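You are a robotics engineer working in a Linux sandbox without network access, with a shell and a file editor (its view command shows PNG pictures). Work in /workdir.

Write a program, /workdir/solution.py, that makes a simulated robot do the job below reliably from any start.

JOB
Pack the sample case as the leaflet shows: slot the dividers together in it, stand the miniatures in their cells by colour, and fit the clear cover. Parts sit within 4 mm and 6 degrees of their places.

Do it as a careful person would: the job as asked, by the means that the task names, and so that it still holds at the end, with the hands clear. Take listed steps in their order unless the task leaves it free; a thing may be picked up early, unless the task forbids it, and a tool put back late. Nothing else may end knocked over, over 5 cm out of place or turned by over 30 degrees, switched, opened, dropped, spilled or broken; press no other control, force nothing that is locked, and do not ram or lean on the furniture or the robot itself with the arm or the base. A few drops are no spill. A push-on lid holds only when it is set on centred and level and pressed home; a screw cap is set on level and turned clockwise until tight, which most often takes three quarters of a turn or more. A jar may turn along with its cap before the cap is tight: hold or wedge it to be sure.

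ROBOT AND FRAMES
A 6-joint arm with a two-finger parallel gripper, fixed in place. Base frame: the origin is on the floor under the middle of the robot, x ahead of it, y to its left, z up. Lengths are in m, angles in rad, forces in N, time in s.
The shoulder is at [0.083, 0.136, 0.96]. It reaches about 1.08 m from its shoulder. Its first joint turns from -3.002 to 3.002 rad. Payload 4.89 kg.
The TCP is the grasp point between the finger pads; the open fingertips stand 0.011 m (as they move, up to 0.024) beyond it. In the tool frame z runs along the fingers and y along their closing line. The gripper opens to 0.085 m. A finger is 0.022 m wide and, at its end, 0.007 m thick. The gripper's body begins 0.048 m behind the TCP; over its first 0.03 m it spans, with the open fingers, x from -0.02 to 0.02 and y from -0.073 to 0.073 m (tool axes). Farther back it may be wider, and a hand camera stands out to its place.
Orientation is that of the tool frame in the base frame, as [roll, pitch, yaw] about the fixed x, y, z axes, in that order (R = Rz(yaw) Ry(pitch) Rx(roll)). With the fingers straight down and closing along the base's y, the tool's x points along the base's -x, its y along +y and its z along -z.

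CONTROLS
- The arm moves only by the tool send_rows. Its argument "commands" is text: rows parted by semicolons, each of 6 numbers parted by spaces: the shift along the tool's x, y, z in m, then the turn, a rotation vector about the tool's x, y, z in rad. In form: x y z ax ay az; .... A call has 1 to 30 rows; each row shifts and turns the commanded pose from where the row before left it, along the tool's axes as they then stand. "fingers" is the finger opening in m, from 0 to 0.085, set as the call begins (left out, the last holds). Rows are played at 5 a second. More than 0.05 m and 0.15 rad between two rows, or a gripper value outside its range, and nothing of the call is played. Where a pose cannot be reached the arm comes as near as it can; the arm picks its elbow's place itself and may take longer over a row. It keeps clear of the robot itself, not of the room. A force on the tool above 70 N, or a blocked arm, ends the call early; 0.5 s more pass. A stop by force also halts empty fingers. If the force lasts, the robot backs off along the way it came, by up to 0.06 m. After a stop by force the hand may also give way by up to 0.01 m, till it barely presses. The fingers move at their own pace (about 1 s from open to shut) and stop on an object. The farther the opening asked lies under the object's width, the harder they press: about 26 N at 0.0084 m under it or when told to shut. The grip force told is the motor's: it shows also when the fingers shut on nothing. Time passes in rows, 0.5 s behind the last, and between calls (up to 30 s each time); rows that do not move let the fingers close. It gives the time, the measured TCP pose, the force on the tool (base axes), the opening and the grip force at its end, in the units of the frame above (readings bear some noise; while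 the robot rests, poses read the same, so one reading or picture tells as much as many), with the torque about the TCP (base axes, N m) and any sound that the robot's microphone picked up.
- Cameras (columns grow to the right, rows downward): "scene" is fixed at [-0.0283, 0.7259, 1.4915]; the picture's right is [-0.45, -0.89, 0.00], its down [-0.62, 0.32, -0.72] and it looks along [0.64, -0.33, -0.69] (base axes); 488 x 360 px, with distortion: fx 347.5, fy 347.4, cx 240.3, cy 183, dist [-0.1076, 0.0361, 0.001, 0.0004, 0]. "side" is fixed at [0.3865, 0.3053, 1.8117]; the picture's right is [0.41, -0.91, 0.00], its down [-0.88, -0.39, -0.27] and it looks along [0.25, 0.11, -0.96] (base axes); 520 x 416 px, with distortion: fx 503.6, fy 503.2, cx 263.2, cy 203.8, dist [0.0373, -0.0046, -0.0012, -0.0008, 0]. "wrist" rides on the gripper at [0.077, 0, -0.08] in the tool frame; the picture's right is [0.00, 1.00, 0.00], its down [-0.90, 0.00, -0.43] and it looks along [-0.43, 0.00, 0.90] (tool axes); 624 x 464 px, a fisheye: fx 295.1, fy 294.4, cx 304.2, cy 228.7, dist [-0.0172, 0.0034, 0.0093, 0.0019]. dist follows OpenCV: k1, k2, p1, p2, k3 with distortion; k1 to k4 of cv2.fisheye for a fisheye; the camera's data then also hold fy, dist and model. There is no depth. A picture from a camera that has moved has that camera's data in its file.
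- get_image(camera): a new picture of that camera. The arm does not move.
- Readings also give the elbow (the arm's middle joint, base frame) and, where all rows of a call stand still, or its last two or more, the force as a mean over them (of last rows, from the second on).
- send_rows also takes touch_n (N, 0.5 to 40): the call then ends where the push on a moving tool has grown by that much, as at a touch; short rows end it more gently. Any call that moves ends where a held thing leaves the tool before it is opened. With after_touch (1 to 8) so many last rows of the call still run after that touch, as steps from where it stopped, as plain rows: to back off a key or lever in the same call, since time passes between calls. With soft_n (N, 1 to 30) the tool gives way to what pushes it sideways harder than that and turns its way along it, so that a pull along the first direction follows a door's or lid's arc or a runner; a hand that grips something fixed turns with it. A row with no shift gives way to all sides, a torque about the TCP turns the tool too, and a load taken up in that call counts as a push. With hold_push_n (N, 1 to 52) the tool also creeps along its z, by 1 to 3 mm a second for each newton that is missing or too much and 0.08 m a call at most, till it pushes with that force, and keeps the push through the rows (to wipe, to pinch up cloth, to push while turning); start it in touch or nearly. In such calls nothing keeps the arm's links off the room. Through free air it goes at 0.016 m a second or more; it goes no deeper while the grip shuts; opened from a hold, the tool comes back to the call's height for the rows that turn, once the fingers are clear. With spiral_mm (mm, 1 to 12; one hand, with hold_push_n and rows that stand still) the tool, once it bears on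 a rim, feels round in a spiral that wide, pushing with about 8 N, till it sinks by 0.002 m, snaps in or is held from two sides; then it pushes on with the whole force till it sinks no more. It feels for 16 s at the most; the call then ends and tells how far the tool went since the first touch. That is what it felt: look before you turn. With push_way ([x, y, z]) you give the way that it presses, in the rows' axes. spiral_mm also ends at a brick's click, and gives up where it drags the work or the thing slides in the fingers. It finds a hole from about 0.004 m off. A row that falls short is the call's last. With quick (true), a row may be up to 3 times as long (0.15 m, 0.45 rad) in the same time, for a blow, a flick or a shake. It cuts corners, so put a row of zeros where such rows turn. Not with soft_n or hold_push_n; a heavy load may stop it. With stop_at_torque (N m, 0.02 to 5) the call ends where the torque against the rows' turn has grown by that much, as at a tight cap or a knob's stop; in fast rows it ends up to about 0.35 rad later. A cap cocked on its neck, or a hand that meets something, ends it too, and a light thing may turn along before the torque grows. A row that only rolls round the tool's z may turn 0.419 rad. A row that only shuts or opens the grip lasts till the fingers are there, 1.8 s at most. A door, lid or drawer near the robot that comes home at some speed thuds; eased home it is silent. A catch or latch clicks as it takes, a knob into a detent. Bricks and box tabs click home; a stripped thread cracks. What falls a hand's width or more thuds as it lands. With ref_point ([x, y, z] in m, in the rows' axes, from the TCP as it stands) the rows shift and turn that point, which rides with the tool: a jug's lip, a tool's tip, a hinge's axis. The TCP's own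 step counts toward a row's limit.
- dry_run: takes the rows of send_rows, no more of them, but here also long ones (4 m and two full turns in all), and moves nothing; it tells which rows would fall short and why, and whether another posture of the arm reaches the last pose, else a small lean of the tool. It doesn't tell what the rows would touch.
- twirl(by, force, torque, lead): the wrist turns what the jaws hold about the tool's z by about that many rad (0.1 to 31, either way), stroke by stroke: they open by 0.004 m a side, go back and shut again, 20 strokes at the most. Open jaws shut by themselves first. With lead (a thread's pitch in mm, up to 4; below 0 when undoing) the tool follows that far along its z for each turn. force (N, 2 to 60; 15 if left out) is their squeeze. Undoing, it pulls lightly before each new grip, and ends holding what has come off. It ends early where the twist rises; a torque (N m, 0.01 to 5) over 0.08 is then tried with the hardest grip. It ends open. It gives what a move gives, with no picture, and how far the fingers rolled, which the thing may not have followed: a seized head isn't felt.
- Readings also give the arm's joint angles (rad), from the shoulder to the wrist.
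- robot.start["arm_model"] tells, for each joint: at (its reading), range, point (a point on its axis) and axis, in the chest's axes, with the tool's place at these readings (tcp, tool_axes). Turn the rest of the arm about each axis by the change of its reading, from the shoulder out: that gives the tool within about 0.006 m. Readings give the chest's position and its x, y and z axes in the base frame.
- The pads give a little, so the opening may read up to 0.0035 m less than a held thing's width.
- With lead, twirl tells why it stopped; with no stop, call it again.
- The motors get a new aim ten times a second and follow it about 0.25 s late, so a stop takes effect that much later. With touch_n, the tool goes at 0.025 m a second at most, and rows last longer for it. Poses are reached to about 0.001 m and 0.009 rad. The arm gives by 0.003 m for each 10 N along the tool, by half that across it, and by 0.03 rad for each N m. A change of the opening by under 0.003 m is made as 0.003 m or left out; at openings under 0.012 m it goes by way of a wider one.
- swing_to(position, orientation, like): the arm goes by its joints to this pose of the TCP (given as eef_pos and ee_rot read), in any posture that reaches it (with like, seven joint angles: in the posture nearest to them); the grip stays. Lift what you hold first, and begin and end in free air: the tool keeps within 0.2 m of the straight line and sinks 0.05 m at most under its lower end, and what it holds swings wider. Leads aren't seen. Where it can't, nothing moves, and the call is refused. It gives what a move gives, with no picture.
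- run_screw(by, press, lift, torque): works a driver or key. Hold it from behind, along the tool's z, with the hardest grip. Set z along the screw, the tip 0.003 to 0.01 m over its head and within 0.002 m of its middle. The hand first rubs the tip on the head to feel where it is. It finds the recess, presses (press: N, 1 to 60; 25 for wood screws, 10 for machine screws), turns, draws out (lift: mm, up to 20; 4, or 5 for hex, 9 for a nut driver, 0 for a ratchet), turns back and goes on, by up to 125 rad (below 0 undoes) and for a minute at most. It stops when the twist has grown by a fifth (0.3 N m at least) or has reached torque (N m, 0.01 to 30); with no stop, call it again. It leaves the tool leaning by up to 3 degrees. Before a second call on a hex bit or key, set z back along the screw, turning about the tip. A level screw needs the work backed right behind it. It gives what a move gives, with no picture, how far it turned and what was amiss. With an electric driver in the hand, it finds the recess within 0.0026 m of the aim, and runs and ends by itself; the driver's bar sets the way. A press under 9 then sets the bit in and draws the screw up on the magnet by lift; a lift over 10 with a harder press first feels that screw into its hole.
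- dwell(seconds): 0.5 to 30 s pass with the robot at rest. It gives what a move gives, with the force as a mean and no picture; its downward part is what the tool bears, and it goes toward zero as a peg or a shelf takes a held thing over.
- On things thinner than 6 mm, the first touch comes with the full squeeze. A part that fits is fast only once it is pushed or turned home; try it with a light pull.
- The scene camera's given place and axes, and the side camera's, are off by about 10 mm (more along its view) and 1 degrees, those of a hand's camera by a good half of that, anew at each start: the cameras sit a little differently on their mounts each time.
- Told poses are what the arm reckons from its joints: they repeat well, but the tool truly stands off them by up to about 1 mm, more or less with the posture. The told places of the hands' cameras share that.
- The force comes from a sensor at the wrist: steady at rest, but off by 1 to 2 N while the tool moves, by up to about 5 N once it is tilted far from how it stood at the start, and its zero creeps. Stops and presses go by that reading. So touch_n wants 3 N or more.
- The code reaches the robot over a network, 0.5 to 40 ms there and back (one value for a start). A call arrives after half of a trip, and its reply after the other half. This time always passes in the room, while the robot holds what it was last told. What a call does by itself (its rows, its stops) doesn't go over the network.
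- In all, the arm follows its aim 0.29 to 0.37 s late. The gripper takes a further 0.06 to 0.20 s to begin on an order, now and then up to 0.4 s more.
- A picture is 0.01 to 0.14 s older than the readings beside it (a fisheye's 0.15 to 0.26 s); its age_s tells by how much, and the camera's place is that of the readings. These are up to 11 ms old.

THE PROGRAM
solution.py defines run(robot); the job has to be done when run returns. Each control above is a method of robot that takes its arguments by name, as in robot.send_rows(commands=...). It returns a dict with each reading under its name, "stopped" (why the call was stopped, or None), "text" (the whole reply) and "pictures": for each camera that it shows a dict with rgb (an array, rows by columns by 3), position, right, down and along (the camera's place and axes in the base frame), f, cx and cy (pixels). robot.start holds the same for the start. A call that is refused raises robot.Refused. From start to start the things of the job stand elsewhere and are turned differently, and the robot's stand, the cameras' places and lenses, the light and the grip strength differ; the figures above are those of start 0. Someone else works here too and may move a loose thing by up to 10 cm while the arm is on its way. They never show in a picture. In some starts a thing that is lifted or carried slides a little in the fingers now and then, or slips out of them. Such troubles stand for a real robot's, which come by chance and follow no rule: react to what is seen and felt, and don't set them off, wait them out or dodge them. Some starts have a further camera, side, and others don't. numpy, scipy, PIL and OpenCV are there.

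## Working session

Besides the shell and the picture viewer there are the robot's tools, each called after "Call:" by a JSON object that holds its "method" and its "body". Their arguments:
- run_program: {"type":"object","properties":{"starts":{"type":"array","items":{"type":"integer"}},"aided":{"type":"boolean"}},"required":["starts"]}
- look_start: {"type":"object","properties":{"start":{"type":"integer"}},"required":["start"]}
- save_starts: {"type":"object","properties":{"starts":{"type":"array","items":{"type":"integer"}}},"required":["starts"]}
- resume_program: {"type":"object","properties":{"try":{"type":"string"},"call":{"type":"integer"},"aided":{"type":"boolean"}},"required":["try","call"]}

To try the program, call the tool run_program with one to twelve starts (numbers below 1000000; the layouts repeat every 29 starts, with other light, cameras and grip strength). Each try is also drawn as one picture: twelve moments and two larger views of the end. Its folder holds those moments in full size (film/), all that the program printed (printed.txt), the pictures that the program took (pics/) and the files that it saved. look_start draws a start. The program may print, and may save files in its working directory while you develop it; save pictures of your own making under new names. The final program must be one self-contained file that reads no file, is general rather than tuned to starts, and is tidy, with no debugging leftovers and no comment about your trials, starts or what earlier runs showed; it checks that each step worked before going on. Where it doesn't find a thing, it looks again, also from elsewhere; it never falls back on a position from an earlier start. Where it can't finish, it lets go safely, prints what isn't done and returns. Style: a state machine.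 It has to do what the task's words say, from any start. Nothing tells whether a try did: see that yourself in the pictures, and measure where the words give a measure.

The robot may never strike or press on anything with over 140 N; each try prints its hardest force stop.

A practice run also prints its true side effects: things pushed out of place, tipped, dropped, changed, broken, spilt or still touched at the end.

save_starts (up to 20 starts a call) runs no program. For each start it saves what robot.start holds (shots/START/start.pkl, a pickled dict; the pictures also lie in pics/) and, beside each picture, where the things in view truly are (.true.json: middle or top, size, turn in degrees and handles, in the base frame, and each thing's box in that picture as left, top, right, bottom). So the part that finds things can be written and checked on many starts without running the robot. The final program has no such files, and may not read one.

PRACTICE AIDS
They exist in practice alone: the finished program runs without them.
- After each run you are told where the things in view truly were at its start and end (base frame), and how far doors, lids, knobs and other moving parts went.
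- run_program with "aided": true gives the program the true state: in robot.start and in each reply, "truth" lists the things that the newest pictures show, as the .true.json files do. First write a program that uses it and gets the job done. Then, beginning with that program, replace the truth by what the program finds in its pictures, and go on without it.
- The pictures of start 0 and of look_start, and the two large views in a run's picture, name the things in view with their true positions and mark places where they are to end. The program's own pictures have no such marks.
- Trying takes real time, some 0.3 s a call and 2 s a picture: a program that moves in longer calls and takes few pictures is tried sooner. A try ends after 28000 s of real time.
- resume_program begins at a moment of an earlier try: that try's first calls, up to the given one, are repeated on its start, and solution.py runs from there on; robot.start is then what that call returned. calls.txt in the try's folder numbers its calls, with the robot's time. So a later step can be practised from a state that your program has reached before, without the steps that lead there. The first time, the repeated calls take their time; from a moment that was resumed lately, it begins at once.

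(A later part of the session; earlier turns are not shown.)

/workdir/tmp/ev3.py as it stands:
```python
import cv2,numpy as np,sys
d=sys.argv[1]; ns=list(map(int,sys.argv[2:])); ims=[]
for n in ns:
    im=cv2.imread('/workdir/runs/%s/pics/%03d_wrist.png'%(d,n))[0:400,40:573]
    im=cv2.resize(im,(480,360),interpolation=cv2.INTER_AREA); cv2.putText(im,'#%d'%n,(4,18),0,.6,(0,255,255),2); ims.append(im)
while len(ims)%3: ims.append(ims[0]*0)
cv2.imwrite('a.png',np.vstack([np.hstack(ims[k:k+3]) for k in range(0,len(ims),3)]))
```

```bash
cd /workdir/runs; sed -n '193,204p;478,490p' 043_start130/calls.txt | cut -c1-260; echo; sed -n '379,391p' 043_start122/calls.txt | cut -c1-200; echo; sed -n '339,349p' 043_start125/calls.txt | cut -c1-200; cmp 043_start130/solution.py ../solution.py && echo same-file; ls 043_start122/pics | grep wrist.png | tr '\n' ' '; echo;  ls 043_start125/pics | grep wrist.png | tr '\n' ' '
```

```text
193 355.6 s send_rows
194 355.6 s get_image
195 359.4 s send_rows
196 359.4 s get_image
197 362.3 s send_rows
198 362.3 s get_image
199 365.6 s send_rows
200 365.6 s get_image
201 368.9 s send_rows
202 368.9 s get_image
203 385.0 s send_rows
204 387.5 s send_rows

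379 660.1 s send_rows
380 662.4 s send_rows
381 663.6 s send_rows
382 664.8 s send_rows
383 668.7 s send_rows
384 668.7 s get_image
385 669.9 s send_rows
386 675.2 s send_rows
387 677.0 s send_rows
388 678.2 s send_rows
389 679.7 s send_rows
390 679.7 s get_image
391 683.0 s send_rows

339 553.5 s send_rows
340 555.7 s send_rows
341 557.1 s send_rows
342 558.3 s send_rows
343 562.4 s send_rows
344 562.4 s get_image
345 563.6 s send_rows
346 568.8 s send_rows
347 570.5 s send_rows
348 571.7 s send_rows
349 573.1 s send_rows
same-file
000_wrist.png 002_wrist.png 005_wrist.png 007_wrist.png 010_wrist.png 012_wrist.png 015_wrist.png 017_wrist.png 020_wrist.png 022_wrist.png 025_wrist.png 027_wrist.png 030_wrist.png 033_wrist.png 035_wrist.png 038_wrist.png 045_wrist.png 053_wrist.png 079_wrist.png 086_wrist.png 093_wrist.png 116_wrist.png 124_wrist.png 131_wrist.png 156_wrist.png 163_wrist.png 169_wrist.png 191_wrist.png 197_wrist.png 204_wrist.png 229_wrist.png 236_wrist.png 242_wrist.png 244_wrist.png 251_wrist.png 257_wrist.png 260_wrist.png 266_wrist.png 273_wrist.png 275_wrist.png 281_wrist.png 288_wrist.png 290_wrist.png 296_wrist.png 303_wrist.png 305_wrist.png 311_wrist.png 318_wrist.png 320_wrist.png 326_wrist.png 333_wrist.png 335_wrist.png 341_wrist.png 348_wrist.png 350_wrist.png 352_wrist.png 358_wrist.png 365_wrist.png 367_wrist.png 373_wrist.png 379_wrist.png 381_wrist.png 389_wrist.png 391_wrist.png 393_wrist.png 395_wrist.png 397_wrist.png 399_wrist.png 401_wrist.png 404_wrist.png 406_wrist.png 408_wrist.png 410_wrist.png 416_wrist.png 423_wrist.png 425_wrist.png 427_wrist.png 433_wrist.png 439_wrist.png 442_wrist.png 448_wrist.png 
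000_wrist.png 002_wrist.png 005_wrist.png 007_wrist.png 010_wrist.png 012_wrist.png 015_wrist.png 017_wrist.png 020_wrist.png 022_wrist.png 025_wrist.png 027_wrist.png 030_wrist.png 033_wrist.png 035_wrist.png 038_wrist.png 045_wrist.png 053_wrist.png 077_wrist.png 084_wrist.png 091_wrist.png 116_wrist.png 123_wrist.png 130_wrist.png 166_wrist.png 197_wrist.png 204_wrist.png 211_wrist.png 248_wrist.png 254_wrist.png 261_wrist.png 282_wrist.png 288_wrist.png 294_wrist.png 297_wrist.png 303_wrist.png 309_wrist.png 312_wrist.png 318_wrist.png 323_wrist.png 326_wrist.png 332_wrist.png 338_wrist.png 341_wrist.png 347_wrist.png 349_wrist.png 351_wrist.png 353_wrist.png 355_wrist.png 357_wrist.png 360_wrist.png 362_wrist.png 364_wrist.png 366_wrist.png 368_wrist.png 375_wrist.png 381_wrist.png 383_wrist.png 390_wrist.png 396_wrist.png 398_wrist.png 404_wrist.png 411_wrist.png 413_wrist.png 419_wrist.png 425_wrist.png 428_wrist.png 434_wrist.png 440_wrist.png 442_wrist.png 449_wrist.png 454_wrist.png 456_wrist.png 462_wrist.png 468_wrist.png 471_wrist.png 477_wrist.png 483_wrist.png 485_wrist.png 491_wrist.png 
```

```bash
cd /workdir/tmp; python3 ev3.py 043_start122 381 389 391 393 408 410; cp a.png a122.png; python3 ev3.py 043_start125 341 347 349 351 366 368; cp a.png a125.png; python3 -c "
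import cv2,numpy as np
cv2.imwrite('b.png',np.vstack([cv2.imread('a122.png'),cv2.imread('a125.png')]))"; cd ../runs; tail -32 043_start130/calls.txt; grep -n "def fit_cover\|def cover\|def .*cover" ../solution.py
```

```text
438 790.9 s send_rows
439 790.9 s get_image
440 794.6 s send_rows
441 794.6 s get_image
442 802.2 s send_rows
443 804.4 s send_rows
444 805.7 s send_rows
445 806.9 s send_rows
446 812.2 s send_rows
447 813.0 s send_rows
448 815.5 s send_rows
449 817.1 s send_rows
450 818.4 s send_rows
451 819.8 s send_rows
452 821.7 s send_rows
453 821.7 s get_image
454 823.7 s send_rows
455 825.9 s send_rows
456 827.1 s send_rows
457 828.4 s send_rows
458 832.2 s send_rows
459 832.2 s get_image
460 833.6 s send_rows
461 837.4 s send_rows
462 839.0 s send_rows
463 840.2 s send_rows
464 841.7 s send_rows
465 843.4 s send_rows
466 845.2 s send_rows
467 847.5 s send_rows
468 848.5 s send_rows
469 852.3 s send_rows
394:def covered(view, rim, points, margin):
612:def cover_bars():
681:def find_cover(views, centre, radius):
836:def cover_marks():
931:def find_fallen_cover(views, centre, roofs):
1466:    def cover_has_moved(self):
1701:    def size_up_cover(self):
1857:    def recover(self):
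1947:    def fit_cover(self):
1954:    def press_cover(self):
```

View /workdir/tmp/b.png

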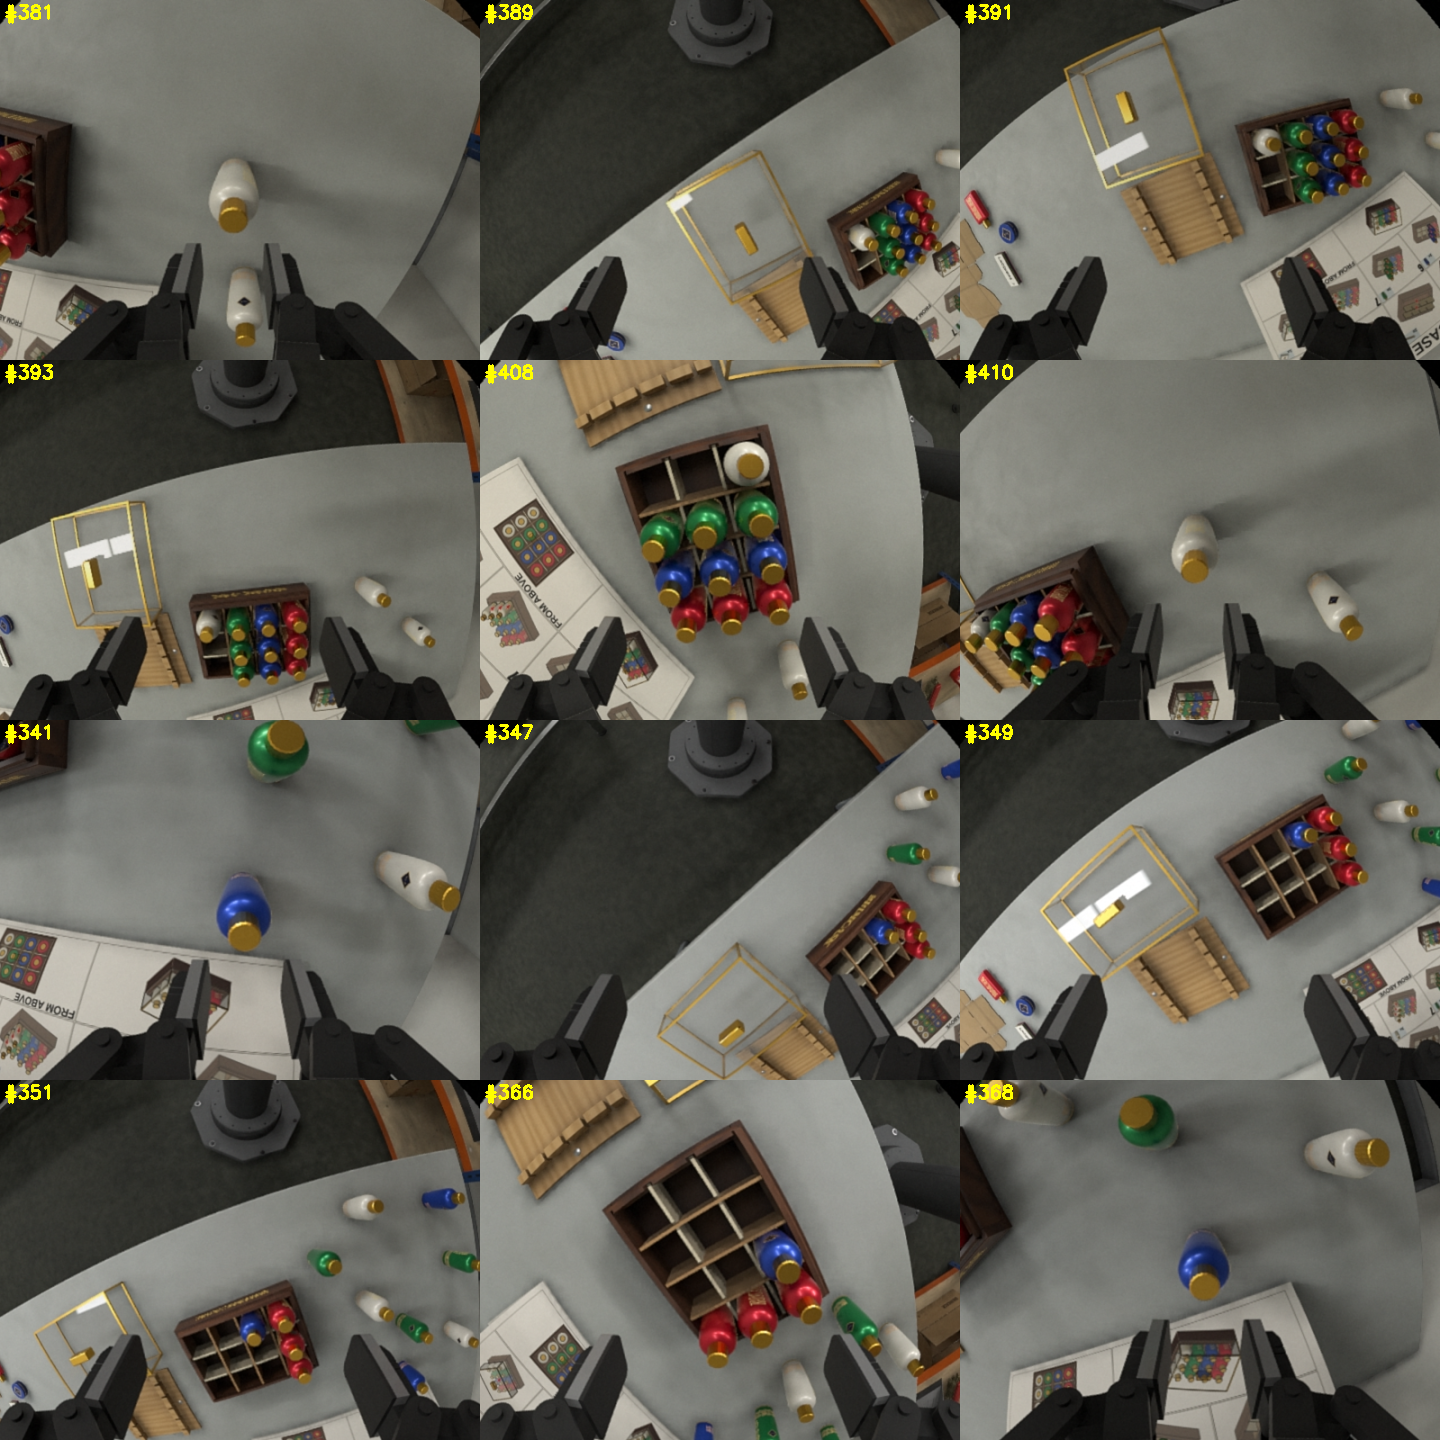

